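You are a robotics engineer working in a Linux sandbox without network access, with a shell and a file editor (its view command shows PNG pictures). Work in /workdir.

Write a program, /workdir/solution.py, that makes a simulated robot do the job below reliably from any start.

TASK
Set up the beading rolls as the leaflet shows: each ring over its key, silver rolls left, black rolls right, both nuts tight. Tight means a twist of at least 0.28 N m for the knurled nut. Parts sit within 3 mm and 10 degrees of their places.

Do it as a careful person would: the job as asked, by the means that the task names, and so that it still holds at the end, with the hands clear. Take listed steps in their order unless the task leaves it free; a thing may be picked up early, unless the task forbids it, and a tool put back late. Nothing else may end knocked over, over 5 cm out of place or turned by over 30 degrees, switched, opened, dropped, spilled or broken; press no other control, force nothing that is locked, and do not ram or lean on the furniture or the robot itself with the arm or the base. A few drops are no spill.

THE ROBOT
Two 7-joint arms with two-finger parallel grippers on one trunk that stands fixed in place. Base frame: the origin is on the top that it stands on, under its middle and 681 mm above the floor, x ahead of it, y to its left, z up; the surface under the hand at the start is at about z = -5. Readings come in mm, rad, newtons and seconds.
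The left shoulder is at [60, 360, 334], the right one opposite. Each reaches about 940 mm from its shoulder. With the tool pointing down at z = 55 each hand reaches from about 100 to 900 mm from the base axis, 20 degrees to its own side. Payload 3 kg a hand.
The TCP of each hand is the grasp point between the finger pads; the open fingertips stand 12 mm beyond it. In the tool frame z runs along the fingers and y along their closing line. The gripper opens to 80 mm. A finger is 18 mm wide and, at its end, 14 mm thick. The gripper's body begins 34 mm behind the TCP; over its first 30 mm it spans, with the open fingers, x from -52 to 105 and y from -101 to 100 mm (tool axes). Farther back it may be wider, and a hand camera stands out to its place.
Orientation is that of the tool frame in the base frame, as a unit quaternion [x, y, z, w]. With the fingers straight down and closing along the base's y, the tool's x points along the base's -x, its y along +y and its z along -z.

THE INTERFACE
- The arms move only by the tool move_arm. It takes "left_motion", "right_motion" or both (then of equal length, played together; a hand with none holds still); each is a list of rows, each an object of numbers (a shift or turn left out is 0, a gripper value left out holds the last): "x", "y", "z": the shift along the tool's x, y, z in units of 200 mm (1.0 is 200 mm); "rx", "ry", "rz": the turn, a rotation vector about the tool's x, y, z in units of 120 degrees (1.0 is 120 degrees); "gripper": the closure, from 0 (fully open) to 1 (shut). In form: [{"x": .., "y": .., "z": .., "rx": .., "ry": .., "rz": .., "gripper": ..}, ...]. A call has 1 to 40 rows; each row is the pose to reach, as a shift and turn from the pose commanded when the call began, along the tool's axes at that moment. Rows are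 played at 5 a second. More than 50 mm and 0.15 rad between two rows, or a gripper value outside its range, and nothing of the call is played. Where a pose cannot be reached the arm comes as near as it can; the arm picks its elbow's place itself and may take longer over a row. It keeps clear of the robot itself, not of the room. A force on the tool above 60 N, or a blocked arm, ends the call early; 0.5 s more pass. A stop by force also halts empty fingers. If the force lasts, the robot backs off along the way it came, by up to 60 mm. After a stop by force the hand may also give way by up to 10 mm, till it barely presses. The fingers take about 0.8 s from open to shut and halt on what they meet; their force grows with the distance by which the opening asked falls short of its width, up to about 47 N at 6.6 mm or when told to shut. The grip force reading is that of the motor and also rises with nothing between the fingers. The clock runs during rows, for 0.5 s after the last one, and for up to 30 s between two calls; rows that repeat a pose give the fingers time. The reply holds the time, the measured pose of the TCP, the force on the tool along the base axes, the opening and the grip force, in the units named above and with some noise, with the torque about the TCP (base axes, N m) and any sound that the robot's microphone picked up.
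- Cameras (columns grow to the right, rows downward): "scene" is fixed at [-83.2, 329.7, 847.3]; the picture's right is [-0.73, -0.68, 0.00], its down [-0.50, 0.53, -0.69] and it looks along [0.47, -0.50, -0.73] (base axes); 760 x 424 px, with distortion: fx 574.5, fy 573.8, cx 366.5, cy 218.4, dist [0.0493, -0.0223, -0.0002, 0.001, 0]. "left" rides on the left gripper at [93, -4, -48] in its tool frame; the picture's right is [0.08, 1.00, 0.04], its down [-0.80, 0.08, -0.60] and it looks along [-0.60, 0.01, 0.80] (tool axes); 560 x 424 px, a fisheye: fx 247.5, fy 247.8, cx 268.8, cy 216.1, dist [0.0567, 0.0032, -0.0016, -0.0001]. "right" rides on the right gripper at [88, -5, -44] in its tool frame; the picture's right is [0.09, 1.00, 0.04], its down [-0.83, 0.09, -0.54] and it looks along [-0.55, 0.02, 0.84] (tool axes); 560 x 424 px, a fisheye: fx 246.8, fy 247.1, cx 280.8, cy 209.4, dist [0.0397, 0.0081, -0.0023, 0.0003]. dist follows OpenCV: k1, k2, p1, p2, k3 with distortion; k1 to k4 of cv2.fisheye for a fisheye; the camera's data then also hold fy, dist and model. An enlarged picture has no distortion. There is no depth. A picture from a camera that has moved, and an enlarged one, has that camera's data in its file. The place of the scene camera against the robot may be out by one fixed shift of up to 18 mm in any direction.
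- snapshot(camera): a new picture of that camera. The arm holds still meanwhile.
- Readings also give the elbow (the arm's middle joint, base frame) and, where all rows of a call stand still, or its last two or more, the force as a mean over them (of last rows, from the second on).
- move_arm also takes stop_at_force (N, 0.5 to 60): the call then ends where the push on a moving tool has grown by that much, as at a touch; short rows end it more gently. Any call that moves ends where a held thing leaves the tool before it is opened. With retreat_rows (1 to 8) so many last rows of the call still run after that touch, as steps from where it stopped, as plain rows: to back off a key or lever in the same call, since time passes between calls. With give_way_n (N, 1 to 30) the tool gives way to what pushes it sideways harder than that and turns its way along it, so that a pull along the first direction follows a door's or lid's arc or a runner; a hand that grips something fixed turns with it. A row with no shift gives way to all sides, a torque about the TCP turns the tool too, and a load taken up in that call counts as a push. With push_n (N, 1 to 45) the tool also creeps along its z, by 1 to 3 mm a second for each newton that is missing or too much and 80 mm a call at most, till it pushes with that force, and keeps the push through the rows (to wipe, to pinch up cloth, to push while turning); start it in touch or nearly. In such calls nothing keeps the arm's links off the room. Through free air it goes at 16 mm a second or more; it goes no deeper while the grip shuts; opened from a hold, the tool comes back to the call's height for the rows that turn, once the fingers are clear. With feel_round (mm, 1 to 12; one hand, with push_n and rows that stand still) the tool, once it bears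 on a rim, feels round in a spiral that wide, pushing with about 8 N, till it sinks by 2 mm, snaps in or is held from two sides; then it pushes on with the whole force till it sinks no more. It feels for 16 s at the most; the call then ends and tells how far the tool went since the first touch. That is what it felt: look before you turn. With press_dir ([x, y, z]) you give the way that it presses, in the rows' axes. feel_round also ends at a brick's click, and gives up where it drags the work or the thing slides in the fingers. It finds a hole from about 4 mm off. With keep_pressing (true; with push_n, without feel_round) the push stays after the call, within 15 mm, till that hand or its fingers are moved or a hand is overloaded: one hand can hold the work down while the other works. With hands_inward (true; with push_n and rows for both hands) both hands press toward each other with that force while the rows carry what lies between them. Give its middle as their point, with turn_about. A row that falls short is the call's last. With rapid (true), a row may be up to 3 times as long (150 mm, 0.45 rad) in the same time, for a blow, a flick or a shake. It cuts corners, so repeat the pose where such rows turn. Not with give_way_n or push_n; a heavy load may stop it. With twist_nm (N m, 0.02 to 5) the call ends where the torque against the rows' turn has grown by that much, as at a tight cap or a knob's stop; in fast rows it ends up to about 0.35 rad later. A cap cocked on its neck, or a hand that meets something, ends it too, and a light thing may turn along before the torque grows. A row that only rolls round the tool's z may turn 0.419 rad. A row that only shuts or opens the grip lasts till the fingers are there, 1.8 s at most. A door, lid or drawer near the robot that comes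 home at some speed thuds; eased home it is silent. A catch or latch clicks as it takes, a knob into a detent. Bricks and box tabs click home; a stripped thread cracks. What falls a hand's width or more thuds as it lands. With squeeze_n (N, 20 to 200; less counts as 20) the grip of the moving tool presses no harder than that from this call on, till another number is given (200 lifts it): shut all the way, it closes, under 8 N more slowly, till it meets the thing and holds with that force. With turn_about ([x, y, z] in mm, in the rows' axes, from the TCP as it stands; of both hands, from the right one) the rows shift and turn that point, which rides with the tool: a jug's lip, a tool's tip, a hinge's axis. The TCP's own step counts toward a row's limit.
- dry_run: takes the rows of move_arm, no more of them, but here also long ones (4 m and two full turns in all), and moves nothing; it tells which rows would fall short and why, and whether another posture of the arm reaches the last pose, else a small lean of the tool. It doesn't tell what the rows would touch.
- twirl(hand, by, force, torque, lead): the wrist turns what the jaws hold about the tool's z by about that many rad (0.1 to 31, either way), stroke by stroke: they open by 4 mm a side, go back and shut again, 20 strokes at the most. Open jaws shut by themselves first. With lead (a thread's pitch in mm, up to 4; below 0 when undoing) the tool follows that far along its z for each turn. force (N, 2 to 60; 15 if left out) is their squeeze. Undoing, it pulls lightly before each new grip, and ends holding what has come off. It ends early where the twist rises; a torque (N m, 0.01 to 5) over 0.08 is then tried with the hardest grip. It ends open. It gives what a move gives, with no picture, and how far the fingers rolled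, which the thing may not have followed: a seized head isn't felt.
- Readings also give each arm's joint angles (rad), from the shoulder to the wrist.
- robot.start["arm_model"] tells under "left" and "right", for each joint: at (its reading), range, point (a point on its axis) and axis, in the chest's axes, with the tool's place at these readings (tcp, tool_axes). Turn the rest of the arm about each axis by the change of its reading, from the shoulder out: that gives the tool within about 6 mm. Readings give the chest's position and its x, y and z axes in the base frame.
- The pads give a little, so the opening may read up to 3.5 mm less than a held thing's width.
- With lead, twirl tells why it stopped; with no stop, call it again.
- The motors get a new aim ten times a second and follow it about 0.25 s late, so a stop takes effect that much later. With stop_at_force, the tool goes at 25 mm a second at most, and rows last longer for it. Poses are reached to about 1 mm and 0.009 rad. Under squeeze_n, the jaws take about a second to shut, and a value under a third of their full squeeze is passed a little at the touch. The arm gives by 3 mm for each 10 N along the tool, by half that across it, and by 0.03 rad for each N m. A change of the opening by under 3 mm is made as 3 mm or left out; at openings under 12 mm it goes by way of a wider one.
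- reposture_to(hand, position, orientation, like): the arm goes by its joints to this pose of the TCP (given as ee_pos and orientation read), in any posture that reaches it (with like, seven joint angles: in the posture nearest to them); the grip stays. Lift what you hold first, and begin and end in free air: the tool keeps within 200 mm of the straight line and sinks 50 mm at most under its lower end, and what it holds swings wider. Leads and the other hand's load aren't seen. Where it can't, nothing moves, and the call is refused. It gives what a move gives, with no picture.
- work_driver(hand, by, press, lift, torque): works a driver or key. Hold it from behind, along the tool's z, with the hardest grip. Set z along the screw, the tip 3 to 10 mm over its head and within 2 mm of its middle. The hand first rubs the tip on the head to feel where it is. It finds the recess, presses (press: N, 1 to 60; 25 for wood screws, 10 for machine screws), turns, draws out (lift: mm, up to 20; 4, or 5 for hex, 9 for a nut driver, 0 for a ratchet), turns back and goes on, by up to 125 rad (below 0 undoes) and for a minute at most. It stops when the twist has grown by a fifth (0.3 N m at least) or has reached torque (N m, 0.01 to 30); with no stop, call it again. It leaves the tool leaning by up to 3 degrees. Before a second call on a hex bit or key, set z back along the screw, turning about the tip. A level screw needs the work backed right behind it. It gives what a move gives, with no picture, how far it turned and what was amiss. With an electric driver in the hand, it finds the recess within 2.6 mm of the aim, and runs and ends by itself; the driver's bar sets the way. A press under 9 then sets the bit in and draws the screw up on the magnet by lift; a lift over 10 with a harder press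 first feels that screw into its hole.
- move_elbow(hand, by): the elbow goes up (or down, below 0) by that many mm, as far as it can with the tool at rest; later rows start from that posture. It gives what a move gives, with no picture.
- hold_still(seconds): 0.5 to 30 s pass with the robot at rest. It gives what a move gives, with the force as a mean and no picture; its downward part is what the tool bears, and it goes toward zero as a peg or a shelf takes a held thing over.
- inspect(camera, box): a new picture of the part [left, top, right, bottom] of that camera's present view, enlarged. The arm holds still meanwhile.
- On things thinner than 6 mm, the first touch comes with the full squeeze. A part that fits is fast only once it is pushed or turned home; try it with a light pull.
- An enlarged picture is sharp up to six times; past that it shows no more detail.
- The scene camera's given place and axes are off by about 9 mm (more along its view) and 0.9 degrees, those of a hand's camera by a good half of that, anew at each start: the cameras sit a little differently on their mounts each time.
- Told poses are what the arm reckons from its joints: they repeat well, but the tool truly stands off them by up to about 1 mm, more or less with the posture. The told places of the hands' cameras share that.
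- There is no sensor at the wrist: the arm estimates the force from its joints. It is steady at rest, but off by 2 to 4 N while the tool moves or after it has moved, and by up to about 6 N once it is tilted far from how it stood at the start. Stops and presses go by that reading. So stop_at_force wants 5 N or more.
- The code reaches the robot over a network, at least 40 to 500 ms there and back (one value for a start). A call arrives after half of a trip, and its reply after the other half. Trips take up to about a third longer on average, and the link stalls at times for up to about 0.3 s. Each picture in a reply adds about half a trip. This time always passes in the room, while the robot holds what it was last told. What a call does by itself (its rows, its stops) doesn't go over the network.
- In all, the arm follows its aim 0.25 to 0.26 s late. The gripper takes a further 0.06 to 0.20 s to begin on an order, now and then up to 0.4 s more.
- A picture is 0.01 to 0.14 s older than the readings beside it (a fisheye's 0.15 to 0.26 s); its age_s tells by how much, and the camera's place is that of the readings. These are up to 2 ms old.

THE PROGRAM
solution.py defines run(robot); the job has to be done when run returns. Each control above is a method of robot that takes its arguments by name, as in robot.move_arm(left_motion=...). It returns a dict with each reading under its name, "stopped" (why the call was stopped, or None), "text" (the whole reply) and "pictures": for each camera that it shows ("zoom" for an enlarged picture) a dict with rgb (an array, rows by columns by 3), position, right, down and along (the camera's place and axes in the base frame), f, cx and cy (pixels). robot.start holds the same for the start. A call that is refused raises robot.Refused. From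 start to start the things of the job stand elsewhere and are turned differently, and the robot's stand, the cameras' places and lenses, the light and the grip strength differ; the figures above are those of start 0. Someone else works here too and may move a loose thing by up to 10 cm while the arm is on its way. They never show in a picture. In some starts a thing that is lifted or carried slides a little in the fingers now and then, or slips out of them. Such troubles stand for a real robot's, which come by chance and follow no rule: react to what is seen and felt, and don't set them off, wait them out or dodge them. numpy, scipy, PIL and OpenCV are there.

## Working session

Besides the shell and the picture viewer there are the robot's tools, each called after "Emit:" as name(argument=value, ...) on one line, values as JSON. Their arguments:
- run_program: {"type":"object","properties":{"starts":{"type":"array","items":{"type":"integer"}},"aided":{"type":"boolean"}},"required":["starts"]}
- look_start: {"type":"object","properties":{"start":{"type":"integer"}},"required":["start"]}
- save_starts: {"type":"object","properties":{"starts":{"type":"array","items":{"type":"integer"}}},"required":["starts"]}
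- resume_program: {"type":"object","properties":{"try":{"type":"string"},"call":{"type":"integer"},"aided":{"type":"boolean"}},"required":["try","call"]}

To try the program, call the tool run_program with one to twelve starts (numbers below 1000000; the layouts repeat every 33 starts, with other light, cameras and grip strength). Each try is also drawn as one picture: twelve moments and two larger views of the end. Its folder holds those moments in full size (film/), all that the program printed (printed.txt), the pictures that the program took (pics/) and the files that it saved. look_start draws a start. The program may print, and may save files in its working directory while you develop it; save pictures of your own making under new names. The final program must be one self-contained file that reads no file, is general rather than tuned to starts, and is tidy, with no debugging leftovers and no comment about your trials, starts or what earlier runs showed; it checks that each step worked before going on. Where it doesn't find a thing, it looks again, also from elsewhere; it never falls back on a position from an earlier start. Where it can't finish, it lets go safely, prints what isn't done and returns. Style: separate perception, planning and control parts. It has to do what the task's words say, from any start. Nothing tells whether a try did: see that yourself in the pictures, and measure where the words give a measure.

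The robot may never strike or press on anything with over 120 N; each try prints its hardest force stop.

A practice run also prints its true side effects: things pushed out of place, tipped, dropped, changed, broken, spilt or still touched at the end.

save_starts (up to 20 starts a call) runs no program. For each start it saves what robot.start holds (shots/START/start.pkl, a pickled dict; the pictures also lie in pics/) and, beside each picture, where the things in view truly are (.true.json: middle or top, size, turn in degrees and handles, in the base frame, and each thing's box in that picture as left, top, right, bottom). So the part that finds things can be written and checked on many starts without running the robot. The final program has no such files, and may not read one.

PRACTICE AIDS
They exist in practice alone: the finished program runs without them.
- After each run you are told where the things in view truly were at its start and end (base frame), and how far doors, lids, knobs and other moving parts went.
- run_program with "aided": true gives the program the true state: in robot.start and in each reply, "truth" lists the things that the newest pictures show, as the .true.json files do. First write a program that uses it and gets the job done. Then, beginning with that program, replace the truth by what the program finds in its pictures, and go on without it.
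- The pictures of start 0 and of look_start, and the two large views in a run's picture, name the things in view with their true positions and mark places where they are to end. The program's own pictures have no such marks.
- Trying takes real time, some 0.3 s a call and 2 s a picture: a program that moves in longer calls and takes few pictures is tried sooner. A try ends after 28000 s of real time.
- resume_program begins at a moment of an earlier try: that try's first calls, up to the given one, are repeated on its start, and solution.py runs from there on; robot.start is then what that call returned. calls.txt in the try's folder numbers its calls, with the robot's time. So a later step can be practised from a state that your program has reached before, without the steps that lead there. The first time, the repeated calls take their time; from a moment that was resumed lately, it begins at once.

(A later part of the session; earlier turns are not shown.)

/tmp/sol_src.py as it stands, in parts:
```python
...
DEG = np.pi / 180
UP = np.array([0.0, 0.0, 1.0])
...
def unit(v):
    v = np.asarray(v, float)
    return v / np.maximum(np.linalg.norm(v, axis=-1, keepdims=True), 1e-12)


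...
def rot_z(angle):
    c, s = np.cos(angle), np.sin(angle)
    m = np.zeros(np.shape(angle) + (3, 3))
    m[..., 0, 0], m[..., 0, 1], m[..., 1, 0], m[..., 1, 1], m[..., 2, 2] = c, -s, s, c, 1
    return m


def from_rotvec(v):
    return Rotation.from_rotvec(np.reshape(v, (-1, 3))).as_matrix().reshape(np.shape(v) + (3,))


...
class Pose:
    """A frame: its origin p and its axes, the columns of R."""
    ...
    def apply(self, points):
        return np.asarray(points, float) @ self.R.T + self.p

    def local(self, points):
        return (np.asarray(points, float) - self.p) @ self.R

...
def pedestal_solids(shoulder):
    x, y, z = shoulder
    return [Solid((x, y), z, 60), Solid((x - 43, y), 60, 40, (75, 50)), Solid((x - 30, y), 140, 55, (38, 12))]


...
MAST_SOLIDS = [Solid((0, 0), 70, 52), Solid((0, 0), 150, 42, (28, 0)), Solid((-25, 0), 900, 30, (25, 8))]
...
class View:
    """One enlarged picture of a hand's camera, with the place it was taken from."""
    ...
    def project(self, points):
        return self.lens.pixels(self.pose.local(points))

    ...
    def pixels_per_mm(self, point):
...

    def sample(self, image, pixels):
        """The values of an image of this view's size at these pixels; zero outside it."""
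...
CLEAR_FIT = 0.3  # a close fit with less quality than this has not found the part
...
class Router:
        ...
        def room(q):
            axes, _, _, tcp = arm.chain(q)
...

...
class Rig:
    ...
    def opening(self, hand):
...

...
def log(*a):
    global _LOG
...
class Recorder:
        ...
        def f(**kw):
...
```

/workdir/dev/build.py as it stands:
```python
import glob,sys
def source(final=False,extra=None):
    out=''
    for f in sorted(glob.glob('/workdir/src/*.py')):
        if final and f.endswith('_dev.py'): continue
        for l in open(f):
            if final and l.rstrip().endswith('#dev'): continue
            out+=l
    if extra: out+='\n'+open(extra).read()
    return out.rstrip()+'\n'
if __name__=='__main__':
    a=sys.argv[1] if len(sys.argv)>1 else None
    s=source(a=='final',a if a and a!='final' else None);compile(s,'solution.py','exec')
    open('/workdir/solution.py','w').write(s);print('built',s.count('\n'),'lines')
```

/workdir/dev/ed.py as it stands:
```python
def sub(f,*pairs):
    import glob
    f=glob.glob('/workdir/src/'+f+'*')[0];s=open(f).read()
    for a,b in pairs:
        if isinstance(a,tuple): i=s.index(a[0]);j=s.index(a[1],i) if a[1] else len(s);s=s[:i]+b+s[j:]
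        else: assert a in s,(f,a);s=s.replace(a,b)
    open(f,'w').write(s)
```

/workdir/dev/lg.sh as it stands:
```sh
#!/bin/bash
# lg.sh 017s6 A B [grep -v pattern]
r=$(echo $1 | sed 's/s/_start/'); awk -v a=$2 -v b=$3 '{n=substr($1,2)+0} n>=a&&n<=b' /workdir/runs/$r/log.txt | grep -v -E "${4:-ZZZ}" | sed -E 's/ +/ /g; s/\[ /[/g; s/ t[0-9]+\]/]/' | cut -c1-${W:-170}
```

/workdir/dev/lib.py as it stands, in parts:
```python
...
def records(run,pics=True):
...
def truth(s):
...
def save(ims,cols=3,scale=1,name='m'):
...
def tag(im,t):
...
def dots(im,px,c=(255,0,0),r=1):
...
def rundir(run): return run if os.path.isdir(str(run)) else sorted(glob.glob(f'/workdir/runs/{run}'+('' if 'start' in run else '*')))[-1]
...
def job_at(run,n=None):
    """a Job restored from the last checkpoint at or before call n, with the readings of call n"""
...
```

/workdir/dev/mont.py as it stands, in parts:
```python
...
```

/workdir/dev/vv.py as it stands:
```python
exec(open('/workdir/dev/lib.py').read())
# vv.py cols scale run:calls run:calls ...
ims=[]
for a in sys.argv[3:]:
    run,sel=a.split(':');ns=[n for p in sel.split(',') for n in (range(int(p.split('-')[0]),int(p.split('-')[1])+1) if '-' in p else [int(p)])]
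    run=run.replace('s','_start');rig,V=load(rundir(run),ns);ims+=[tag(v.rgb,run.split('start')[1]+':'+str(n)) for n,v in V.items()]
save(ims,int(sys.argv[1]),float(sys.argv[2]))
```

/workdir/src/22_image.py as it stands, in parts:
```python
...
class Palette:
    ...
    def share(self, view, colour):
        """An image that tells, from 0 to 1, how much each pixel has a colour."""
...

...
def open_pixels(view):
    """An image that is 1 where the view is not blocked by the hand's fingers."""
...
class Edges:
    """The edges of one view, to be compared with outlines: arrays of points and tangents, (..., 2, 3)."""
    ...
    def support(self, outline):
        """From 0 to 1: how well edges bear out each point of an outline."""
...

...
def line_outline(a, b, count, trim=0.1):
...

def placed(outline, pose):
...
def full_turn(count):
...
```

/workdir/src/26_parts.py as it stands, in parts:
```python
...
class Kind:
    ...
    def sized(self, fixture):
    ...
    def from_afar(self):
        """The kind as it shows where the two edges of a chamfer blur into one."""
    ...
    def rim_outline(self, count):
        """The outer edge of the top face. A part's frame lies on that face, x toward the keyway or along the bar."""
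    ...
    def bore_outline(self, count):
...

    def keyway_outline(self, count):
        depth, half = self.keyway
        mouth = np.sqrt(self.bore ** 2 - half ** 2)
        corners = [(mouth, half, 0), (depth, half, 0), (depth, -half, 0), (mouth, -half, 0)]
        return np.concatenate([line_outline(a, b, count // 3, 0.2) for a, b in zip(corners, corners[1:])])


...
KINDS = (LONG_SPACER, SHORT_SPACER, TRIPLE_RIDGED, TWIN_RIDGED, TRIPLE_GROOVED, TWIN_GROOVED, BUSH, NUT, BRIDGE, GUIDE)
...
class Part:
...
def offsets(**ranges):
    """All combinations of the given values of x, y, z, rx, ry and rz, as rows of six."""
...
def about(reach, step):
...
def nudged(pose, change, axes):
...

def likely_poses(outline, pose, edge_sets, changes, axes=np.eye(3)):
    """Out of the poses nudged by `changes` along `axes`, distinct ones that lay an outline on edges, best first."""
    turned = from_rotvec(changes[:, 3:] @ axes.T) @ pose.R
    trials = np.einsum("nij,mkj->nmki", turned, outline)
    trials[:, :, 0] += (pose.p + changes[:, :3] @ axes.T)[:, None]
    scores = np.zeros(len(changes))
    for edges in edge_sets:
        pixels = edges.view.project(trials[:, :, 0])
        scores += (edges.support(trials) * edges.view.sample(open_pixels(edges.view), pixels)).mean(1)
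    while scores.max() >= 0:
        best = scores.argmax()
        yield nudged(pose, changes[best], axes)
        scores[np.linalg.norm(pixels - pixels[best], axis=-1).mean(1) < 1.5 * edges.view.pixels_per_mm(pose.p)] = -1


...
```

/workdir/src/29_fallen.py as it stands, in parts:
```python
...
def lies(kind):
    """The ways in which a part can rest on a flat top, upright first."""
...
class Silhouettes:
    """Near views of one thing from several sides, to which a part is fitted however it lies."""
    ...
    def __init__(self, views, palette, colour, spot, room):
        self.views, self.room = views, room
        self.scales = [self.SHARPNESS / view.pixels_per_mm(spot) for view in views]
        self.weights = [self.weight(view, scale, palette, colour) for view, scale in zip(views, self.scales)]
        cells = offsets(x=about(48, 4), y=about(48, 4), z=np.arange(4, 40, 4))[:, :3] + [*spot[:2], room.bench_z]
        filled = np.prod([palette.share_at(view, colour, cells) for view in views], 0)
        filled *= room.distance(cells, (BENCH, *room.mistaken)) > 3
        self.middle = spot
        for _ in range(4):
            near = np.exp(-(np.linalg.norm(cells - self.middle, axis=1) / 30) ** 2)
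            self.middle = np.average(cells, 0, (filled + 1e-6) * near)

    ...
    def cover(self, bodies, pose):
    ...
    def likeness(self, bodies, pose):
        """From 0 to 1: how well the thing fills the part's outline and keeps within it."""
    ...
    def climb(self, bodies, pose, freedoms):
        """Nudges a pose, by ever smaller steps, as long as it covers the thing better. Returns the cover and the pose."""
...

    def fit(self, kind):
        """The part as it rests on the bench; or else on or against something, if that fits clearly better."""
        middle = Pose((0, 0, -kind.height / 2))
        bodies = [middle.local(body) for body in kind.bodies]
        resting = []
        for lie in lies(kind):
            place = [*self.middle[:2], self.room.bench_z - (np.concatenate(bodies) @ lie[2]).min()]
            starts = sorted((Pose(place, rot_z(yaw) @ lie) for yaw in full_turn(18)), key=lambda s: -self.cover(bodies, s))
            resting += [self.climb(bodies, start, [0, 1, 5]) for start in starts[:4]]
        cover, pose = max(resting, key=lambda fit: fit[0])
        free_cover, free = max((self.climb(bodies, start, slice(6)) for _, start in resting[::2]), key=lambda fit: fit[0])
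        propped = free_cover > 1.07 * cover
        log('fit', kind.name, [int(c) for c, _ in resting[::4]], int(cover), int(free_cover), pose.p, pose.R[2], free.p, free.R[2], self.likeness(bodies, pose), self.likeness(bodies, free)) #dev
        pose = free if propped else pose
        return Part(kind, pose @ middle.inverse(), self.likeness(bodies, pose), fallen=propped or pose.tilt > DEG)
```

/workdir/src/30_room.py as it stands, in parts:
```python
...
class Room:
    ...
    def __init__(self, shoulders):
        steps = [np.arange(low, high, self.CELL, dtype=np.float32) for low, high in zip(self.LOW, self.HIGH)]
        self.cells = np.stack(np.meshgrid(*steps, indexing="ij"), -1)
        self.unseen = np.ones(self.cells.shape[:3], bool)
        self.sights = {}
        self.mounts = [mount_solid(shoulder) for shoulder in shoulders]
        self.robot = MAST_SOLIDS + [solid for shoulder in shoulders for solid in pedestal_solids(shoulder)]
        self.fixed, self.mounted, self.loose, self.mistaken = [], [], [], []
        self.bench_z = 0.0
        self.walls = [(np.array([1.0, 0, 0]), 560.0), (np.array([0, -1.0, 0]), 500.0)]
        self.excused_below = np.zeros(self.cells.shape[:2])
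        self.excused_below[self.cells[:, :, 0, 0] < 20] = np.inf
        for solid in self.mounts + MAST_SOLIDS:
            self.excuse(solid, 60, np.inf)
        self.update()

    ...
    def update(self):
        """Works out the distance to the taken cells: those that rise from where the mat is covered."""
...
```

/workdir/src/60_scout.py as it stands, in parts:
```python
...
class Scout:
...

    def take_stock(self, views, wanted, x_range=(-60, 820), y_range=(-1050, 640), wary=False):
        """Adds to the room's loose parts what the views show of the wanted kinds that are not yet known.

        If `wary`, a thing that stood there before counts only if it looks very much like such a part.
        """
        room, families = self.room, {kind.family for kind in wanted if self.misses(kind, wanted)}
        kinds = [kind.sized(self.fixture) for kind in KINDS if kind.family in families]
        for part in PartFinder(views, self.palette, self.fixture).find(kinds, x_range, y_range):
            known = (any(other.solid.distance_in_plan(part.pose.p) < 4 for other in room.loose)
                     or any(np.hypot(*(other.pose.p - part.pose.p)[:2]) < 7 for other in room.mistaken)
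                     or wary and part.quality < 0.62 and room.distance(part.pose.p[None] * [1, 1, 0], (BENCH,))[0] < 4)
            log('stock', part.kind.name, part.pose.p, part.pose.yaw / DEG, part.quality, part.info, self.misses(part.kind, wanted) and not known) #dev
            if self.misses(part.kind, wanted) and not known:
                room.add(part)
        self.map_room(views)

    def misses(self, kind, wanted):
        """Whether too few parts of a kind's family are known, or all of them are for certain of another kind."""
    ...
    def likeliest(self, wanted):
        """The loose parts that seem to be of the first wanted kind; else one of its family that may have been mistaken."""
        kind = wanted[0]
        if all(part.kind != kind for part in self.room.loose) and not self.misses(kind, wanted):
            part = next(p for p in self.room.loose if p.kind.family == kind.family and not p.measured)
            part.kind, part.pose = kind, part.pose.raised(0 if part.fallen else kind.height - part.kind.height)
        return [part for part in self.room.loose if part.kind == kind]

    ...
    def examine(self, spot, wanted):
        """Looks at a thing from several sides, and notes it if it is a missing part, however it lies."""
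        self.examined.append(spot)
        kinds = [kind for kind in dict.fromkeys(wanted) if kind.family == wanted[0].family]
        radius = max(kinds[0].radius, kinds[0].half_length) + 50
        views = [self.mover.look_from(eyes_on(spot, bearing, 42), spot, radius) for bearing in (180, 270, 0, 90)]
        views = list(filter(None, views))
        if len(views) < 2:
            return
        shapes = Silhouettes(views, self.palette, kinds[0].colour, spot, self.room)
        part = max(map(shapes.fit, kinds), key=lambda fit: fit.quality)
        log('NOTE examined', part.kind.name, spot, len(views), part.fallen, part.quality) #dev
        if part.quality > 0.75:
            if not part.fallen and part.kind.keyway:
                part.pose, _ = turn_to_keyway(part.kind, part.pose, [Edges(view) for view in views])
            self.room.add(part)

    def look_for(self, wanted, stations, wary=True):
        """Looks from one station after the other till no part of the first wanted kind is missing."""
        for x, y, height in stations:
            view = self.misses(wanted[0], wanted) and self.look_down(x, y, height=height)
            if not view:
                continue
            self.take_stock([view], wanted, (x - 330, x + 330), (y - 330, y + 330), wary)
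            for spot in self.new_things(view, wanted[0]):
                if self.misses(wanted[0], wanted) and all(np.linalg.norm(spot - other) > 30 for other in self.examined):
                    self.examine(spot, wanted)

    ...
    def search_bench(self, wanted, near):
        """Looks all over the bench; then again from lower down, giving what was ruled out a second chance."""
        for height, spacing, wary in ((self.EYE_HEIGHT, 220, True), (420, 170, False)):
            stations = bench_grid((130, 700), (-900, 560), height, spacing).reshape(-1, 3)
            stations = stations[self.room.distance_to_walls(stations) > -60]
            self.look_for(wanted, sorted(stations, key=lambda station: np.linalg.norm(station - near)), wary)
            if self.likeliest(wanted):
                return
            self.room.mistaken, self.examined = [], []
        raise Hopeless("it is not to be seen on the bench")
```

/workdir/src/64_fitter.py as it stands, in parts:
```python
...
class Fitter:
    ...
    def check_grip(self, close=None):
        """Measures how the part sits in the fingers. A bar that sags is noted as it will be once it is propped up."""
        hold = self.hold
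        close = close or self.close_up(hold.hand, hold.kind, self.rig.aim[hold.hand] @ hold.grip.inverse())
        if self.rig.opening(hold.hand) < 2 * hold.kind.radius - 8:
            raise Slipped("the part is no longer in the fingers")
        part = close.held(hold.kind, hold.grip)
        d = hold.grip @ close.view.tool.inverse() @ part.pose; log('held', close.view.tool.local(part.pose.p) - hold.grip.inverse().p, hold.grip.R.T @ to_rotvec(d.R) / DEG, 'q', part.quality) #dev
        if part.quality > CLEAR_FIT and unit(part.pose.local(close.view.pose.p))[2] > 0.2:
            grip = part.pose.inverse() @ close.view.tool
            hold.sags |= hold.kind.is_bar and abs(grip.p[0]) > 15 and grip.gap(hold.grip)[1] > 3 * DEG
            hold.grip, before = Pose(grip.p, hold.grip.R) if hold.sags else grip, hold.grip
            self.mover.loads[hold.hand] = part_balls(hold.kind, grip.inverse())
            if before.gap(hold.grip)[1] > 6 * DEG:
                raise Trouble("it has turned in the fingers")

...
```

```bash
cd /workdir && cat >> dev/lib.py <<'X'
def resumed_views(run,base,ns):
    """job (from the base run's last checkpoint) and views of a resumed or whole run"""
    import re
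    job=job_at(base,min(int(re.search(r'state(\d+)',f)[1]) for f in glob.glob(rundir(base)+'/state*.gz')));rig=job.rig;V={}
    for n,name,kw,r in records(rundir(run),ns):
        if name=='inspect':
            if n in ns: V[n]=v=View(r['pictures']['zoom'],rig.cameras[kw['camera']],rig.opening(kw['camera']));v.truth=r.get('truth')
        elif name!='dry_run': rig.readings.update({k:v for k,v in r.items() if k!='pictures'})
    return job,V
X
cat > /tmp/a.py <<'X'
exec(open('/workdir/dev/lib.py').read())
job,V=resumed_views('028_start14','025_start14',list(range(55,79))+list(range(140,159)))
pal=job.scout.palette;ims=[]
print({n:v.rgb.shape for n,v in V.items()})
for n,v in list(V.items())[:4]:
    h=v.rgb.shape[0];c=slice(h//4,3*h//4);ims.append(tag(v.rgb[c,c],n))
for n,v in list(V.items())[:4]:
    h=v.rgb.shape[0];c=slice(h//4,3*h//4);ims.append(np.dstack([(pal.share(v,'grey')[c,c]*255).astype(np.uint8)]*3))
save(ims,4,.6)
X
python3 /tmp/a.py; W=150 dev/lg.sh 028s14 97 107 "way |hop"
```

```text
{56: (560, 560, 3), 63: (560, 560, 3), 70: (560, 560, 3), 74: (560, 560, 3), 78: (560, 560, 3), 144: (560, 560, 3), 151: (560, 560, 3), 158: (560, 560, 3)}
[97] SEATED left long spacer [-0.07 0.11 1.51] q 0.65
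[97] === SEAT right long spacer cpu 17.08
[97] approach right [335.69 149. 20.57] cost 2.96 [0.99 0.79 0.34 1.62 -0.82 1.52 -0.46]
[105] grasp -8.38
[107] TROUBLE Lost('the fingers did not get it')
```

View /workdir/view/m.png

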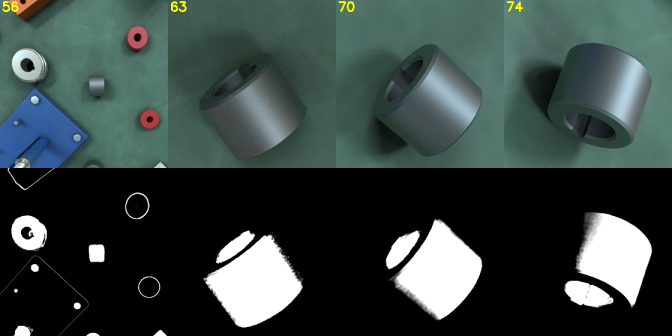

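```bash
cd /workdir && python3 dev/vv.py 4 0.42 028s14:31,39,44,83; grep "stock.*spacer" runs/025_start14/log.txt | cut -c1-110 | head -8; python3 - <<'X'
exec(open('/workdir/dev/lib.py').read())
from collections import Counter
print([(t['name'],t['centre'],t['size']) for t in truth(14) if np.hypot(t['centre'][0]-465,t['centre'][1]-23)<30])
print(Counter(t['name'] for s in range(33) for t in truth(s)).most_common(40))
X
```

```text
[94 t120] stock short spacer [450.93 294.26  14.25] 178.38 0.9 (0.9, -1.4, 1.46, 5, 1.0) True
[94 t120] stock short spacer [ 469.54 -338.48   14.25] -28.28 0.87 (0.88, -2.1, 1.39, 5, 1.0) True
[94 t120] stock long spacer [ 351.34 -227.     25.46] 115.64 0.86 (0.86, -1.4, 0.88, 5, 1.0) True
[94 t120] stock long spacer [434.64  74.18  25.46] -95.23 0.75 (0.75, -1.6, 1.12, 5, 1.0) True
[94 t120] stock short spacer [446.48 477.61  14.25] -79.51 0.49 (0.49, 0.5, 1.63, 5, 1.0) False
[94 t120] stock long spacer [348.97 485.58  25.46] -33.46 0.46 (0.47, -3.1, 1.66, 4, 1.0) False
[94 t120] stock long spacer [357.25 637.51  25.46] -99.25 0.43 (0.43, 1.2, 1.14, 2, 1.0) False
[94 t120] stock short spacer [240.72 543.92  14.25] -74.09 0.36 (0.39, -5.7, 1.63, 2, 1.0) False
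[]
[('long spacer', 66), ('brass bush', 66), ('knurled nut', 66), ('short spacer', 65), ('triple ridged roll', 33), ('twin ridged roll', 33), ('triple grooved roll', 33), ('steady bridge', 33), ('rim guide', 33), ('twin grooved roll', 32), ('leaflet', 31), ('cup lid', 9), ('spray bottle', 8), ('deionised water jug', 8), ('plastic cup', 7)]
```

View /workdir/view/m.png

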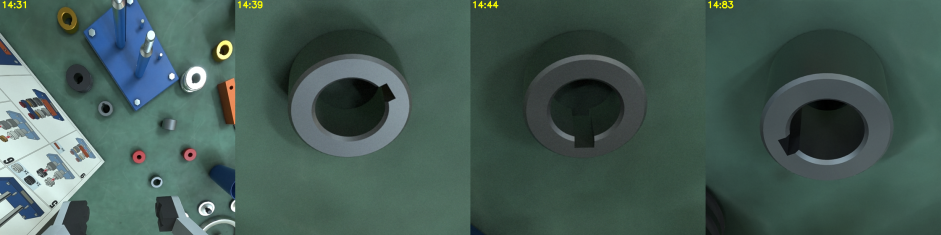

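```bash
cd /workdir && sed -n '/    def normals/,/^def fit_outline/p' src/22_image.py | head -30; cat > /tmp/e.py <<'X'
exec(open('/workdir/dev/ed.py').read())
sub('60',('next(p for p in self.room.loose if','next(p for p in self.room.loose[::-1] if'),('part.quality > 0.75','part.quality > 0.4'))
sub('30',('''        self.robot = MAST_SOLIDS + [solid for shoulder in shoulders for solid in pedestal_solids(shoulder)]
''','''        self.robot = MAST_SOLIDS + [solid for shoulder in shoulders for solid in pedestal_solids(shoulder)]
        self.robot += [replace(mount, radius=20, top=12) for mount in self.mounts]
'''))
sub('26',('''    def keyway_outline(''','''    def seen_outline(self, eye):
        """The edges that show from an eye anywhere round the part."""
        rim, bore, corners = self.from_afar.rim_outline(48), self.from_afar.bore_outline(24), self.bodies[0]
        down = corners[-1, 2] * UP
        near = (np.cross(rim[:, 1], UP) * (eye - rim[:, 0])).sum(1) > 0
        above, below = eye[2] > 0, eye[2] < -self.height
        bearings = np.cross(eye, unit((corners - eye) * [1, 1, 0]))[:, 2]
        sides = [line_outline(corner, corner + down, 10) for corner in corners[[bearings.argmin(), bearings.argmax()]]]
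        return np.concatenate([rim[near | above], placed(rim[near | below], Pose(down)), *sides,
                               placed(bore[:len(bore) * (above | below)], Pose(-self.height * below * UP))])

    def keyway_outline('''),
(('''def likely_poses(''','''    while scores.max()'''),'''def nudged_outlines(outline, pose, changes, axes):
    trials = np.einsum("nij,mkj->nmki", from_rotvec(changes[:, 3:] @ axes.T) @ pose.R, outline)
    trials[:, :, 0] += (pose.p + changes[:, :3] @ axes.T)[:, None]
    return trials


def mean_support(edges, outlines):
    view = edges.view
    return (edges.support(outlines) * view.sample(open_pixels(view), view.project(outlines[:, :, 0]))).mean(1)


def likely_poses(outline, pose, edge_sets, changes, axes=np.eye(3)):
    """Out of the poses nudged by `changes` along `axes`, distinct ones that lay an outline on edges, best first."""
    trials, view = nudged_outlines(outline, pose, changes, axes), edge_sets[-1].view
    scores = sum(mean_support(edges, trials) for edges in edge_sets)
    pixels = view.project(trials[:, :, 0])
'''),('1.5 * edges.view.pixels_per_mm(pose.p)] = -1','1.5 * view.pixels_per_mm(pose.p)] = -1'))
sub('29',('''        cells = offsets(''','''        self.edges = [Edges(view, max(0.7 * view.pixels_per_mm(spot), 1)) for view in views]
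        cells = offsets('''),
(('''    def fit(self, kind):''',None),'''    def sharpen(self, kind, pose, propped):
        """Moves a part from where its colour shows onto its edges, as metal mirrors the mat. The pose is its middle's."""
        middle, size = Pose((0, 0, kind.height / 2)), max(kind.radius, kind.half_length)
        searches = [offsets(x=about(6, 1), y=about(3, 1), rz=about(3, 1) / size)]
        if propped:
            searches += [offsets(x=about(2, 1), z=about(5, 1), ry=about(4, 1) / size), offsets(y=about(2, 1), rx=about(0.2, 0.05))]
        for changes in searches + [offsets(x=about(1, 0.5), y=about(1, 0.5), rz=about(1, 0.33) / size)]:
            lengthwise = pose.R[:, 0 if kind.is_bar else 2]
            axes, top = rot_z(np.arctan2(lengthwise[1], lengthwise[0])), pose @ middle
            outlines = [placed(kind.seen_outline(top.local(edges.view.pose.p)), middle) for edges in self.edges]
            scores = np.mean([mean_support(edges, nudged_outlines(outline, pose, changes, axes))
                              for edges, outline in zip(self.edges, outlines)], 0)
            pose = nudged(pose, changes[scores.argmax()], axes)
        quality = scores.max() * np.sqrt(self.likeness(kind.bodies, pose @ middle)) * (1 - 0.12 * propped)
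        log('fit', kind.name, propped, pose.p, pose.R[2], scores.max(), quality) #dev
        return Part(kind, pose @ middle, float(quality), fallen=propped or pose.tilt > DEG)

    def fit(self, kind):
        """The part as it rests on the bench; or else on or against something, if that fits clearly better."""
        bodies, parts = [body + kind.height / 2 * UP for body in kind.bodies], []
        for lie in lies(kind):
            place = [*self.middle[:2], self.room.bench_z - (np.concatenate(bodies) @ lie[2]).min()]
            starts = sorted((Pose(place, rot_z(yaw) @ lie) for yaw in full_turn(15)), key=lambda s: -self.cover(bodies, s))
            for propped, freedoms in ((False, [0, 1, 5]), (True, slice(6))):
                fits = sorted((self.climb(bodies, start, freedoms) for start in starts[:4]), key=lambda fit: -fit[0])
                parts += [self.sharpen(kind, pose, propped) for _, pose in fits[:1 if propped else 4]]
        return max(parts, key=lambda part: part.quality)
'''))
X
python3 /tmp/e.py; cat > dev/fa.py <<'X'
# fa.py RUN BASE [calls]: refits the examined things of a run and compares with the truth
exec(open('/workdir/dev/lib.py').read())
import re,time
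run,base=[a.replace('s','_start') for a in sys.argv[1:3]];only=[int(a) for a in sys.argv[3:]];VERBOSE=bool(os.environ.get('V'))
L=open(rundir(run)+'/log.txt').read();E=[(int(m[1]),m[2],np.array(m[3].split(),float),int(m[4])) for m in re.finditer(r'\[(\d+) t\d+\] NOTE examined ([a-z ]+) \[(.*?)\] (\d)',L)]
I=[n for n,name,kw,r in records(rundir(run),False) if name=='inspect'];ims=[]
E=[e for e in E if not only or e[0] in only];need={e[0]:[i for i in I if i<=e[0]][-e[3]:] for e in E}
job,V=resumed_views(run,base,[i for v in need.values() for i in v]);job.room.loose=[];F=job.scout.fixture
for n,name,spot,c in E:
    views=[V[i] for i in need[n]];kinds=[k.sized(F) for k in KINDS if k.family==name.split()[1]];t=time.time()
    S=Silhouettes(views,job.scout.palette,kinds[0].colour,spot,job.room);fits=[S.fit(k) for k in kinds];p=max(fits,key=lambda f:f.quality)
    mid=p.pose.apply((0,0,-p.kind.height/2));T=[t for v in views for t in (v.truth or []) if np.linalg.norm(np.array(t['centre'][:2])-spot[:2])<45][:1]
    print(n,p.kind.name,'q',[round(f.quality,2) for f in fits],'tilt',round(p.pose.tilt/DEG),p.fallen,'|',[(t['name'],(mid-t['centre']).round(1),t.get('tilt')) for t in T],round(time.time()-t,1))
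    for v in views[:int(os.environ.get('N',2))]:
        im=dots(v.rgb.copy(),v.project(p.pose.apply(p.kind.seen_outline(p.pose.local(v.pose.p))[:,0])),r=1.2);r=int((max(p.kind.radius,p.kind.half_length)+16)*v.pixels_per_mm(mid))
        ims.append(tag(cv2.resize(cv2.getRectSubPix(im,(2*r,2*r),tuple(v.project(mid).astype(float))),(200,200),interpolation=3),n))
save(ims,6,.85)
X
python3 dev/fa.py 028s14 025s14
```

```text
    def normals(self, outline):
        pixels = self.view.project(outline[..., 0, :])
        along = unit(self.view.project(outline[..., 0, :] + 0.05 * outline[..., 1, :]) - pixels)
        return pixels, along[..., ::-1] * [1, -1]

    def strength(self, pixels, normals):
        """How strongly the colour changes along the normals, in units of the picture's grain."""
        dx, dy = (self.view.sample(slope, pixels) for slope in self.slopes)
        nx, ny = normals[..., :1], normals[..., 1:]
        across, along = np.linalg.norm(dx * nx + dy * ny, axis=-1), np.linalg.norm(dx * ny - dy * nx, axis=-1)
        return np.maximum(across - along, 0) / self.grain

    def visible(self, outline):
        return seen_in(self.view, outline[..., 0, :], 3)

    def support(self, outline):
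        """From 0 to 1: how well edges bear out each point of an outline."""
        strength = self.strength(*self.normals(outline))
        return strength ** 2 / (strength ** 2 + 9)

    def best_shift(self, outline, reach):
        """The shift in the picture, up to `reach` pixels, that lays an outline best on edges, and its support."""
        pixels, normals = self.normals(outline)
        best = np.zeros(2)
        for steps in (np.arange(-reach, reach + 0.1, 1.0), np.arange(-1, 1.01, 0.2)):
            shifts = best + np.stack(np.meshgrid(steps, steps), -1).reshape(-1, 2)
            strength = self.strength(pixels + shifts[:, None], normals)
            scores = (strength / (strength + 8)).mean(1)
            best = shifts[scores.argmax()]
        return best, scores.max()
78 long spacer q [0.64, 0.39] tilt 90 True | [('long spacer', array([ 0.4,  0.1, -0.2]), 90)] 3.9
130 long spacer q [0.12, 0.11] tilt 90 True | [] 3.9
158 long spacer q [0.6, 0.36] tilt 90 True | [('long spacer', array([-0.2,  0.9, -0.2]), 90)] 4.0
```

```bash
cd /workdir && cat > /tmp/e.py <<'X'
exec(open('/workdir/dev/ed.py').read())
sub('60',(('''x_range=(-60, 820), y_range=(-1050, 640), wary=False):''','''        room, families'''),'''x_range=(-60, 820), y_range=(-1050, 640), least=0.0):
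        """Adds to the room's loose parts what the views show, with at `least` this quality, of those that are missing."""
'''),
(('''for other in room.mistaken)
                     or wary''','''            log('stock\''''),'''for other in room.mistaken))
'''),
('''            if self.misses(part.kind, wanted) and not known:''','''            if self.misses(part.kind, wanted) and not known and part.quality > least:'''),
('self.misses(part.kind, wanted) and not known) #dev','self.misses(part.kind, wanted) and not known and part.quality > least) #dev'),
('stations, wary=True)','stations, least=0.6)'),('(y - 330, y + 330), wary)','(y - 330, y + 330), least)'),
('for height, spacing, wary in ((self.EYE_HEIGHT, 220, True), (420, 170, False))','for height, spacing, least in ((self.EYE_HEIGHT, 220, 0.55), (420, 170, 0.0))'),
('station - near)), wary)','station - near)), least)'),('part.quality > 0.4','part.quality > CLEAR_FIT'))
X
python3 /tmp/e.py; python3 dev/build.py exp/tip.py
```

```text
built 2939 lines
```

Emit:
run_program(starts=[2,3,14,20], aided=true)

```text
start 2: the program ran to its end; ended at 2355 s after 1100 calls; force stops 0; side effects: none; picture: runs/029_start2/film.png
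truly, at the start (base frame, mm): long spacer middle [412.0, -183.0, 11.0], turned -89.0 degrees; triple ridged roll middle [367.0, -249.0, 11.0], turned -152.0 degrees; short spacer middle [266.0, -300.0, 7.0], turned -80.0 degrees; twin ridged roll middle [417.0, 69.0, 13.0], turned -130.0 degrees; brass bush middle [301.0, 128.0, 7.0], turned 128.0 degrees; long spacer middle [467.0, 209.0, 11.0], turned 119.0 degrees; triple grooved roll middle [478.0, 141.0, 11.0], turned 113.0 degrees; short spacer middle [129.0, -68.0, 7.0], turned -30.0 degrees; twin grooved roll middle [178.0, -193.0, 13.0], turned -50.0 degrees; brass bush middle [235.0, -517.0, 7.0], turned -130.0 degrees; steady bridge middle [413.0, -463.0, 7.0], turned -144.0 degrees; rim guide middle [308.0, 207.0, 13.0], turned -65.0 degrees; knurled nut middle [244.0, -441.0, 8.0], turned -149.0 degrees; knurled nut middle [422.0, -327.0, 8.0], turned 41.0 degrees; leaflet middle [575.0, -119.0, 119.0], turned -89.0 degrees; deionised water jug middle [603.0, -548.0, 127.0], turned 121.0 degrees
truly, at the end (base frame, mm): long spacer middle [296.0, -94.0, 32.0], turned -92.0 degrees; triple ridged roll middle [296.0, -93.0, 57.0], turned -85.0 degrees; short spacer middle [298.0, -158.0, 77.0], turned -88.0 degrees; twin ridged roll middle [296.0, -94.0, 99.0], turned -88.0 degrees; brass bush middle [296.0, -94.0, 121.0], turned 91.0 degrees; long spacer middle [298.0, -158.0, 32.0], turned -88.0 degrees; triple grooved roll middle [297.0, -158.0, 57.0], turned -89.0 degrees; twin grooved roll middle [298.0, -158.0, 99.0], turned -86.0 degrees; brass bush middle [298.0, -159.0, 121.0], turned -89.0 degrees; steady bridge middle [297.0, -126.0, 137.0], turned -89.0 degrees; rim guide middle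 [74.0, -9.0, 9.0], turned -63.0 degrees; knurled nut middle [298.0, -158.0, 153.0], turned 47.0 degrees; knurled nut middle [296.0, -94.0, 153.0], turned -144.0 degrees
Not done: rim guide - no hand can take it

start 3: the program ran to its end; ended at 2223 s after 983 calls; force stops 0; side effects: none; picture: runs/029_start3/film.png
truly, at the start (base frame, mm): long spacer middle [165.0, 71.0, 4.0], turned 146.0 degrees; triple ridged roll middle [190.0, -185.0, 4.0], turned 108.0 degrees; short spacer middle [396.0, -35.0, -1.0], turned 98.0 degrees; twin ridged roll middle [321.0, 200.0, 6.0], turned -155.0 degrees; brass bush middle [371.0, -109.0, -1.0], turned -171.0 degrees; long spacer middle [533.0, -309.0, 4.0], turned -143.0 degrees; triple grooved roll middle [173.0, 139.0, 4.0], turned -70.0 degrees; short spacer middle [211.0, 257.0, -1.0], turned -33.0 degrees; twin grooved roll middle [154.0, -125.0, 6.0], turned -87.0 degrees; brass bush middle [387.0, -262.0, -1.0], turned -173.0 degrees; steady bridge middle [325.0, -273.0, -1.0], turned 77.0 degrees; rim guide middle [336.0, 363.0, 6.0], turned 124.0 degrees; knurled nut middle [388.0, 215.0, 0.0], turned 116.0 degrees; knurled nut middle [109.0, -53.0, 0.0], turned 168.0 degrees; leaflet middle [550.0, 26.0, 119.0], turned -86.0 degrees; deionised water jug middle [549.0, 449.0, 118.0], turned -52.0 degrees
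truly, at the end (base frame, mm): triple ridged roll middle [293.0, 22.0, 51.0], turned -89.0 degrees; short spacer middle [294.0, -49.0, 72.0], turned -89.0 degrees; twin ridged roll middle [293.0, 22.0, 95.0], turned -90.0 degrees; brass bush middle [294.0, -49.0, 117.0], turned -88.0 degrees; long spacer middle [295.0, -49.0, 25.0], turned -90.0 degrees; triple grooved roll middle [295.0, -49.0, 51.0], turned -89.0 degrees; short spacer middle [292.0, 22.0, 72.0], turned -88.0 degrees; twin grooved roll middle [294.0, -49.0, 95.0], turned 91.0 degrees; brass bush middle [293.0, 22.0, 117.0], turned 91.0 degrees; steady bridge middle [293.0, -15.0, 133.0], turned 92.0 degrees; rim guide middle [240.0, 393.0, 2.0], turned 18.0 degrees; knurled nut middle [293.0, 22.0, 150.0], turned -176.0 degrees; knurled nut middle [295.0, -49.0, 150.0], turned 175.0 degrees
Not done: rim guide - no hand can take it

start 14: the program ran to its end; ended at 2535 s after 1204 calls; force stops 0; side effects: none; picture: runs/029_start14/film.png
truly, at the start (base frame, mm): long spacer middle [351.0, -227.0, 11.0], turned -155.0 degrees; triple ridged roll middle [212.0, -244.0, 11.0], turned 66.0 degrees; short spacer middle [450.0, 293.0, 5.0], turned -94.0 degrees; twin ridged roll middle [225.0, 82.0, 13.0], turned 113.0 degrees; brass bush middle [125.0, 60.0, 5.0], turned 91.0 degrees; long spacer middle [434.0, 74.0, 11.0], turned -9.0 degrees; triple grooved roll middle [481.0, -69.0, 11.0], turned 144.0 degrees; short spacer middle [469.0, -339.0, 5.0], turned 70.0 degrees; twin grooved roll middle [102.0, -101.0, 13.0], turned 135.0 degrees; brass bush middle [430.0, -186.0, 5.0], turned 176.0 degrees; steady bridge middle [549.0, -455.0, 5.0], turned 111.0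 degrees; rim guide middle [157.0, 189.0, 13.0], turned -98.0 degrees; knurled nut middle [319.0, 267.0, 6.0], turned -157.0 degrees; knurled nut middle [456.0, 190.0, 6.0], turned 114.0 degrees; leaflet middle [667.0, -77.0, 135.0], turned -86.0 degrees; plastic cup middle [258.0, 386.0, 49.0], turned -40.0 degrees
truly, at the end (base frame, mm): long spacer middle [350.0, -80.0, 35.0], turned -86.0 degrees; triple ridged roll middle [344.0, -2.0, 64.0], turned -86.0 degrees; short spacer middle [344.0, -2.0, 88.0], turned -86.0 degrees; twin ridged roll middle [344.0, -2.0, 113.0], turned -86.0 degrees; brass bush middle [344.0, -2.0, 139.0], turned -86.0 degrees; long spacer middle [344.0, -2.0, 35.0], turned -88.0 degrees; triple grooved roll middle [350.0, -80.0, 64.0], turned -86.0 degrees; short spacer middle [350.0, -80.0, 88.0], turned -85.0 degrees; twin grooved roll middle [349.0, -80.0, 113.0], turned -85.0 degrees; brass bush middle [350.0, -79.0, 139.0], turned -86.0 degrees; steady bridge middle [348.0, -41.0, 156.0], turned 94.0 degrees; rim guide middle [287.0, -45.0, 38.0], turned 94.0 degrees; knurled nut middle [350.0, -80.0, 175.0], turned -105.0 degrees; knurled nut middle [344.0, -2.0, 175.0], turned 63.0 degrees
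The roll set is assembled.

start 20: the program ran to its end; ended at 2028 s after 909 calls; force stops 0; side effects: none; picture: runs/029_start20/film.png
truly, at the start (base frame, mm): long spacer middle [399.0, 384.0, 8.0], turned 160.0 degrees; triple ridged roll middle [151.0, 252.0, 8.0], turned -101.0 degrees; short spacer middle [345.0, 237.0, 4.0], turned 42.0 degrees; twin ridged roll middle [181.0, 115.0, 10.0], turned 11.0 degrees; brass bush middle [348.0, -156.0, 4.0], turned 25.0 degrees; long spacer middle [486.0, 403.0, 8.0], turned 80.0 degrees; triple grooved roll middle [361.0, -241.0, 8.0], turned -144.0 degrees; short spacer middle [182.0, 37.0, 4.0], turned -10.0 degrees; twin grooved roll middle [220.0, -222.0, 10.0], turned -57.0 degrees; brass bush middle [160.0, -204.0, 4.0], turned -118.0 degrees; steady bridge middle [344.0, -352.0, 4.0], turned -94.0 degrees; rim guide middle [465.0, 246.0, 10.0], turned -99.0 degrees; knurled nut middle [414.0, 222.0, 5.0], turned 161.0 degrees; knurled nut middle [232.0, -142.0, 5.0], turned -83.0 degrees; leaflet middle [582.0, 33.0, 119.0], turned -94.0 degrees; spray bottle middle [263.0, 422.0, 124.0], turned 123.0 degrees
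truly, at the end (base frame, mm): long spacer middle [301.0, 12.0, 28.0], turned -93.0 degrees; triple ridged roll middle [305.0, 84.0, 51.0], turned -90.0 degrees; short spacer middle [305.0, 84.0, 69.0], turned 89.0 degrees; twin ridged roll middle [305.0, 84.0, 89.0], turned -92.0 degrees; brass bush middle [301.0, 12.0, 109.0], turned -93.0 degrees; long spacer middle [305.0, 84.0, 28.0], turned -94.0 degrees; triple grooved roll middle [301.0, 12.0, 51.0], turned -94.0 degrees; short spacer middle [302.0, 12.0, 69.0], turned -92.0 degrees; twin grooved roll middle [301.0, 12.0, 89.0], turned -93.0 degrees; brass bush middle [305.0, 84.0, 109.0], turned 87.0 degrees; steady bridge middle [304.0, 47.0, 123.0], turned -93.0 degrees; rim guide middle [248.0, 51.0, 30.0], turned 87.0 degrees; knurled nut middle [301.0, 13.0, 138.0], turned -144.0 degrees; knurled nut middle [305.0, 84.0, 138.0], turned -49.0 degrees; leaflet middle [582.0, 33.0, 119.0], turned -94.0 degrees
The roll set is assembled.
```

```bash
cd /workdir; for s in 2 3 14 20; do echo "## $s"; W=125 dev/lg.sh 029s$s 0 9999 | grep -E "SEAT |examined|TROUBLE|set down|grasp|True$|move out" | grep -v "on purpose" | awk '!/stock/||seen{print} /=== SEAT/{seen=1}' | sed -E "s/TROUBLE //; s/NOTE examined/EX/; s/Lost\('it does not come to stand upright'\)/L/; s/\[[0-9]+\] (grasp|set down|L)/\1/; s/(stock|EX) [a-z ]+ \[[^]]*\]/\1/; s/\(0\..*True//; s/set down \[[^ ]+ [^ ]+ /sd [/" | tr '\n' ';' | sed 's/\[[0-9]*\] === SEAT/\n/g' | cut -c1-420; done
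```

```text
## 2

 left long spacer cpu 28.96;grasp -1.0;[137] EX 4 True 0.68;grasp -1.3;sd [-0.89] 0.4 6.28 29.72;L;[158] stock -93.4 0.94 ;grasp -0.6;
 right long spacer cpu 43.7;grasp -0.6;
 left triple ridged roll cpu 44.88;grasp 0.19;[246] EX 4 True 0.45;grasp 0.89;sd [0.2 ] 0.4 172.58 28.58;L;[298] EX 4 False 0.87;grasp 0.19;
 right triple grooved roll cpu 62.34;[322] Trouble('it does not stand as it seemed');grasp -1.01;[368] EX 4 True 0.09;[387] EX 4 True 0.71;grasp -1.01;sd [0.36] 0.4 7.58 52.42;L;[433] EX 4 False 0.87;grasp -1.01;
 left short spacer cpu 95.66;grasp -0.6;[461] Slipped('the part slipped out of the fingers');[468] stock -167.08 0.63 ;grasp -1.3;[498] stock -45.58 0.68 ;grasp -1.3;
 right short spacer cpu 102.02;grasp -0.6;
 left twin ridged roll cpu 103.17;[547] Trouble('it does not stand as it seemed');grasp 0.79;[596] EX 4 True 0.08;[629] EX 4 False 0.07;[653] EX 4 True 0.41;grasp -0.01;sd [1. ] 0.4 7.06 28.94;L;[701] EX 4 False 0.77;grasp 0.39;
 right twin grooved roll cpu 138.79;[723] Blocked('no arm gets there');grasp -0.71;[733] Slipped('the part slipped out of the fingers');[740] stock -109.6 0.71 ;grasp -1.01;
 left brass bush cpu 144.02;grasp -1.2;[787] stock -108.4 0.86 ;grasp -0.5;
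 right brass bush cpu 147.1;grasp -0.5;
 steady bridge cpu 148.46;grasp 0.1;
 left knurled nut cpu 149.24;grasp -1.0;[893] EX 4 True 0.82;grasp -1.3;sd [0.58] 1.2 15.0 27.0;L;[937] EX 4 False 0.95;grasp -0.6;
 right knurled nut cpu 168.43;[966] Blocked('no arm gets there');[966] Blocked('no arm gets there');[966] Blocked('no arm gets there');[966] Blocked('no arm gets there');Lost('it is not where it was seen');[994] EX 4 False 0.91;grasp -0.6;[1023] stock 0.0 0.78 ;grasp -1.0;
 rim guide cpu 191.21;grasp -0.6;[1098] EX 4 True 0.68;
## 3

 left long spacer cpu 36.59;[100] Trouble('it does not stand as it seemed');grasp -1.22;[129] EX 2 True 0.67;grasp -0.92;sd [-0.38] 1.2 160.57 28.57;L;[151] stock 174.93 0.87 ;grasp -1.22;
 right long spacer cpu 52.1;grasp -0.92;
 left triple ridged roll cpu 53.37;grasp 0.79;[234] EX 4 True 0.45;grasp 0.09;sd [-0.96] 0.41 172.41 52.41;L;[277] EX 4 False 0.8;grasp 0.09;
 right triple grooved roll cpu 70.42;grasp -0.37;[307] Blocked('no arm gets there');sd [0.14] 0.0 0.0 22.0;grasp -1.07;
 left short spacer cpu 73.13;grasp -0.92;[341] Blocked('no arm gets there');[343] Slipped('the part slipped out of the fingers');[378] EX 4 False 0.79;grasp -1.22;[391] Slipped('the part slipped out of the fingers');[398] stock 123.71 0.73 ;grasp -1.22;
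 right short spacer cpu 84.68;Lost('the fingers did not get it');[459] EX 4 False 0.72;grasp -0.92;sd [-0.57] 0.0 0.0 13.71;grasp -0.92;
 left twin ridged roll cpu 101.4;grasp 0.21;[542] EX 4 True 0.42;grasp 1.91;sd [-0.66] 0.4 7.24 28.76;L;[586] EX 4 False 0.82;grasp 0.51;
 right twin grooved roll cpu 114.46;grasp -1.07;[660] EX 4 True 0.79;grasp -1.07;[669] Slipped('the part slipped out of the fingers');[676] stock 92.76 0.68 ;grasp -1.07;
 left brass bush cpu 123.92;grasp -0.67;[719] stock 146.18 0.74 ;grasp -1.37;
 right brass bush cpu 126.46;grasp -0.67;
 steady bridge cpu 127.56;grasp -0.07;
 left knurled nut cpu 128.53;grasp -0.52;[829] EX 4 True 0.83;grasp -1.62;sd [-0.05] 0.8 10.0 26.0;L;[850] stock 0.0 0.87 ;grasp -1.62;
 right knurled nut cpu 142.14;grasp -0.92;[903] stock 0.0 0.76 ;grasp -0.52;
 rim guide cpu 146.33;grasp -0.71;[981] EX 4 True 0.91;[981] Blocked('no arm gets there');[981] Blocked('no arm gets there');[981] Blocked('no arm gets there');[981] Blocked('no arm gets there');
## 14

 left long spacer cpu 27.56;grasp -0.56;[132] EX 4 True 0.41;grasp -9.96;Lost('the fingers did not get it');[165] EX 4 True 0.39;grasp -0.36;
 right long spacer cpu 42.95;grasp -0.36;sd [4.01] 1.2 160.84 52.84;L;[203] stock 78.86 0.83 ;grasp -0.56;
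 left triple ridged roll cpu 47.03;grasp 0.63;[266] EX 4 True 0.43;grasp 0.93;sd [-0.06] 0.4 7.52 52.48;L;[309] EX 4 False 0.79;grasp 0.83;
 right triple grooved roll cpu 63.03;grasp -0.52;[376] EX 4 True 0.68;grasp -1.32;sd [-0.6 ] 0.4 7.67 28.33;L;[419] EX 4 False 0.78;grasp -0.42;grasp -38.42;
 left short spacer cpu 79.12;grasp -0.56;[483] EX 4 True 0.6;grasp -1.16;sd [-0.85] 0.4 7.83 28.17;L;[498] stock -26.67 0.7 ;grasp -1.36;
 right short spacer cpu 87.55;grasp -0.56;
 left twin ridged roll cpu 88.72;grasp 0.24;[585] EX 4 True 0.36;grasp 3.14;sd [1.13] 0.0 0.0 54.0;L;[629] EX 4 False 0.77;grasp 0.74;
 right twin grooved roll cpu 101.03;grasp -1.42;[683] EX 4 True 0.72;grasp -0.72;sd [-0.27] 0.0 0.0 54.0;L;[699] stock 151.9 0.64 ;grasp -0.72;
 left brass bush cpu 109.49;grasp -1.39;[768] EX 4 True 0.89;grasp -0.09;sd [-0.75] 0.44 171.9 27.9;L;[790] stock 9.12 0.91 ;grasp -0.49;
 right brass bush cpu 117.51;grasp -1.29;
 steady bridge cpu 118.64;grasp -0.13;
 left knurled nut cpu 119.5;grasp -0.46;[895] EX 4 True 0.77;grasp -0.56;sd [0.14] 0.8 10.0 26.0;L;[913] stock 0.0 0.76 ;grasp -0.46;
 right knurled nut cpu 131.34;grasp -0.56;[966] stock 0.0 0.79 ;Lost('it is not where it was seen');[997] EX 4 True 0.96;grasp -0.76;sd [-0.55] 9.61 98.0 58.0;L;[1029] EX 4 True 0.86;grasp -1.26;sd [0.22] 0.8 10.0 50.0;L;[1050] stock 0.0 0.82 ;grasp -0.46;
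 rim guide cpu 152.69;grasp -0.41;[1123] EX 4 True 0.88;grasp -0.22;sd [0.05] 8.0 90.0 60.0;L;[1160] EX 4 True 0.92;grasp -0.01;sd [-0.36] 0.53 2.0 34.0;L;[1178] stock 30.19 0.83 ;grasp -0.01;
## 20

 left long spacer cpu 27.74;grasp -0.9;[131] EX 4 True 0.55;grasp -1.3;sd [-0.47] 0.4 173.13 29.13;L;[149] stock 149.46 0.76 ;grasp -0.6;
 right long spacer cpu 40.81;grasp -0.6;
 left triple ridged roll cpu 49.21;[196] Blocked('no arm gets there');[196] Blocked('no arm gets there');grasp 0.93;[204] Blocked('no arm gets there');sd [0.77] 0.0 0.0 49.42;grasp 0.93;
 right triple grooved roll cpu 57.28;[236] Trouble('it does not stand as it seemed');grasp -0.94;[274] EX 3 True 0.59;grasp -1.24;sd [0.8 ] 0.4 171.94 27.94;L;[312] EX 4 False 0.83;grasp -0.54;
 left short spacer cpu 73.07;grasp -1.3;[353] stock 119.77 0.85 ;grasp -0.9;
 right short spacer cpu 77.17;grasp -0.9;
 left twin ridged roll cpu 79.19;grasp -0.06;[438] EX 3 True 0.37;grasp 1.04;sd [0.23] 0.4 7.59 52.41;L;[469] EX 4 False 0.73;grasp 0.74;
 right twin grooved roll cpu 95.65;grasp -0.94;[532] EX 3 True 0.58;grasp -0.54;sd [-0.08] 0.4 7.69 28.31;L;[570] EX 4 False 0.8;grasp -0.54;
 left brass bush cpu 108.96;grasp -0.77;[617] stock 146.63 0.83 ;grasp -1.17;
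 right brass bush cpu 119.03;grasp -1.17;
 steady bridge cpu 120.17;grasp -0.33;
 left knurled nut cpu 121.02;grasp -1.3;[721] EX 3 True 0.77;grasp -1.3;sd [0.04] 0.8 10.0 26.0;L;[765] EX 4 False 0.93;grasp -0.6;
 right knurled nut cpu 141.5;grasp -0.6;[818] stock 0.0 0.6 ;grasp -0.9;
 rim guide cpu 145.47;grasp -0.02;[864] stock 120.11 0.73 ;grasp -0.32;sd [-0.1 ] 0.0 0.0 0.29;grasp -0.02;
```

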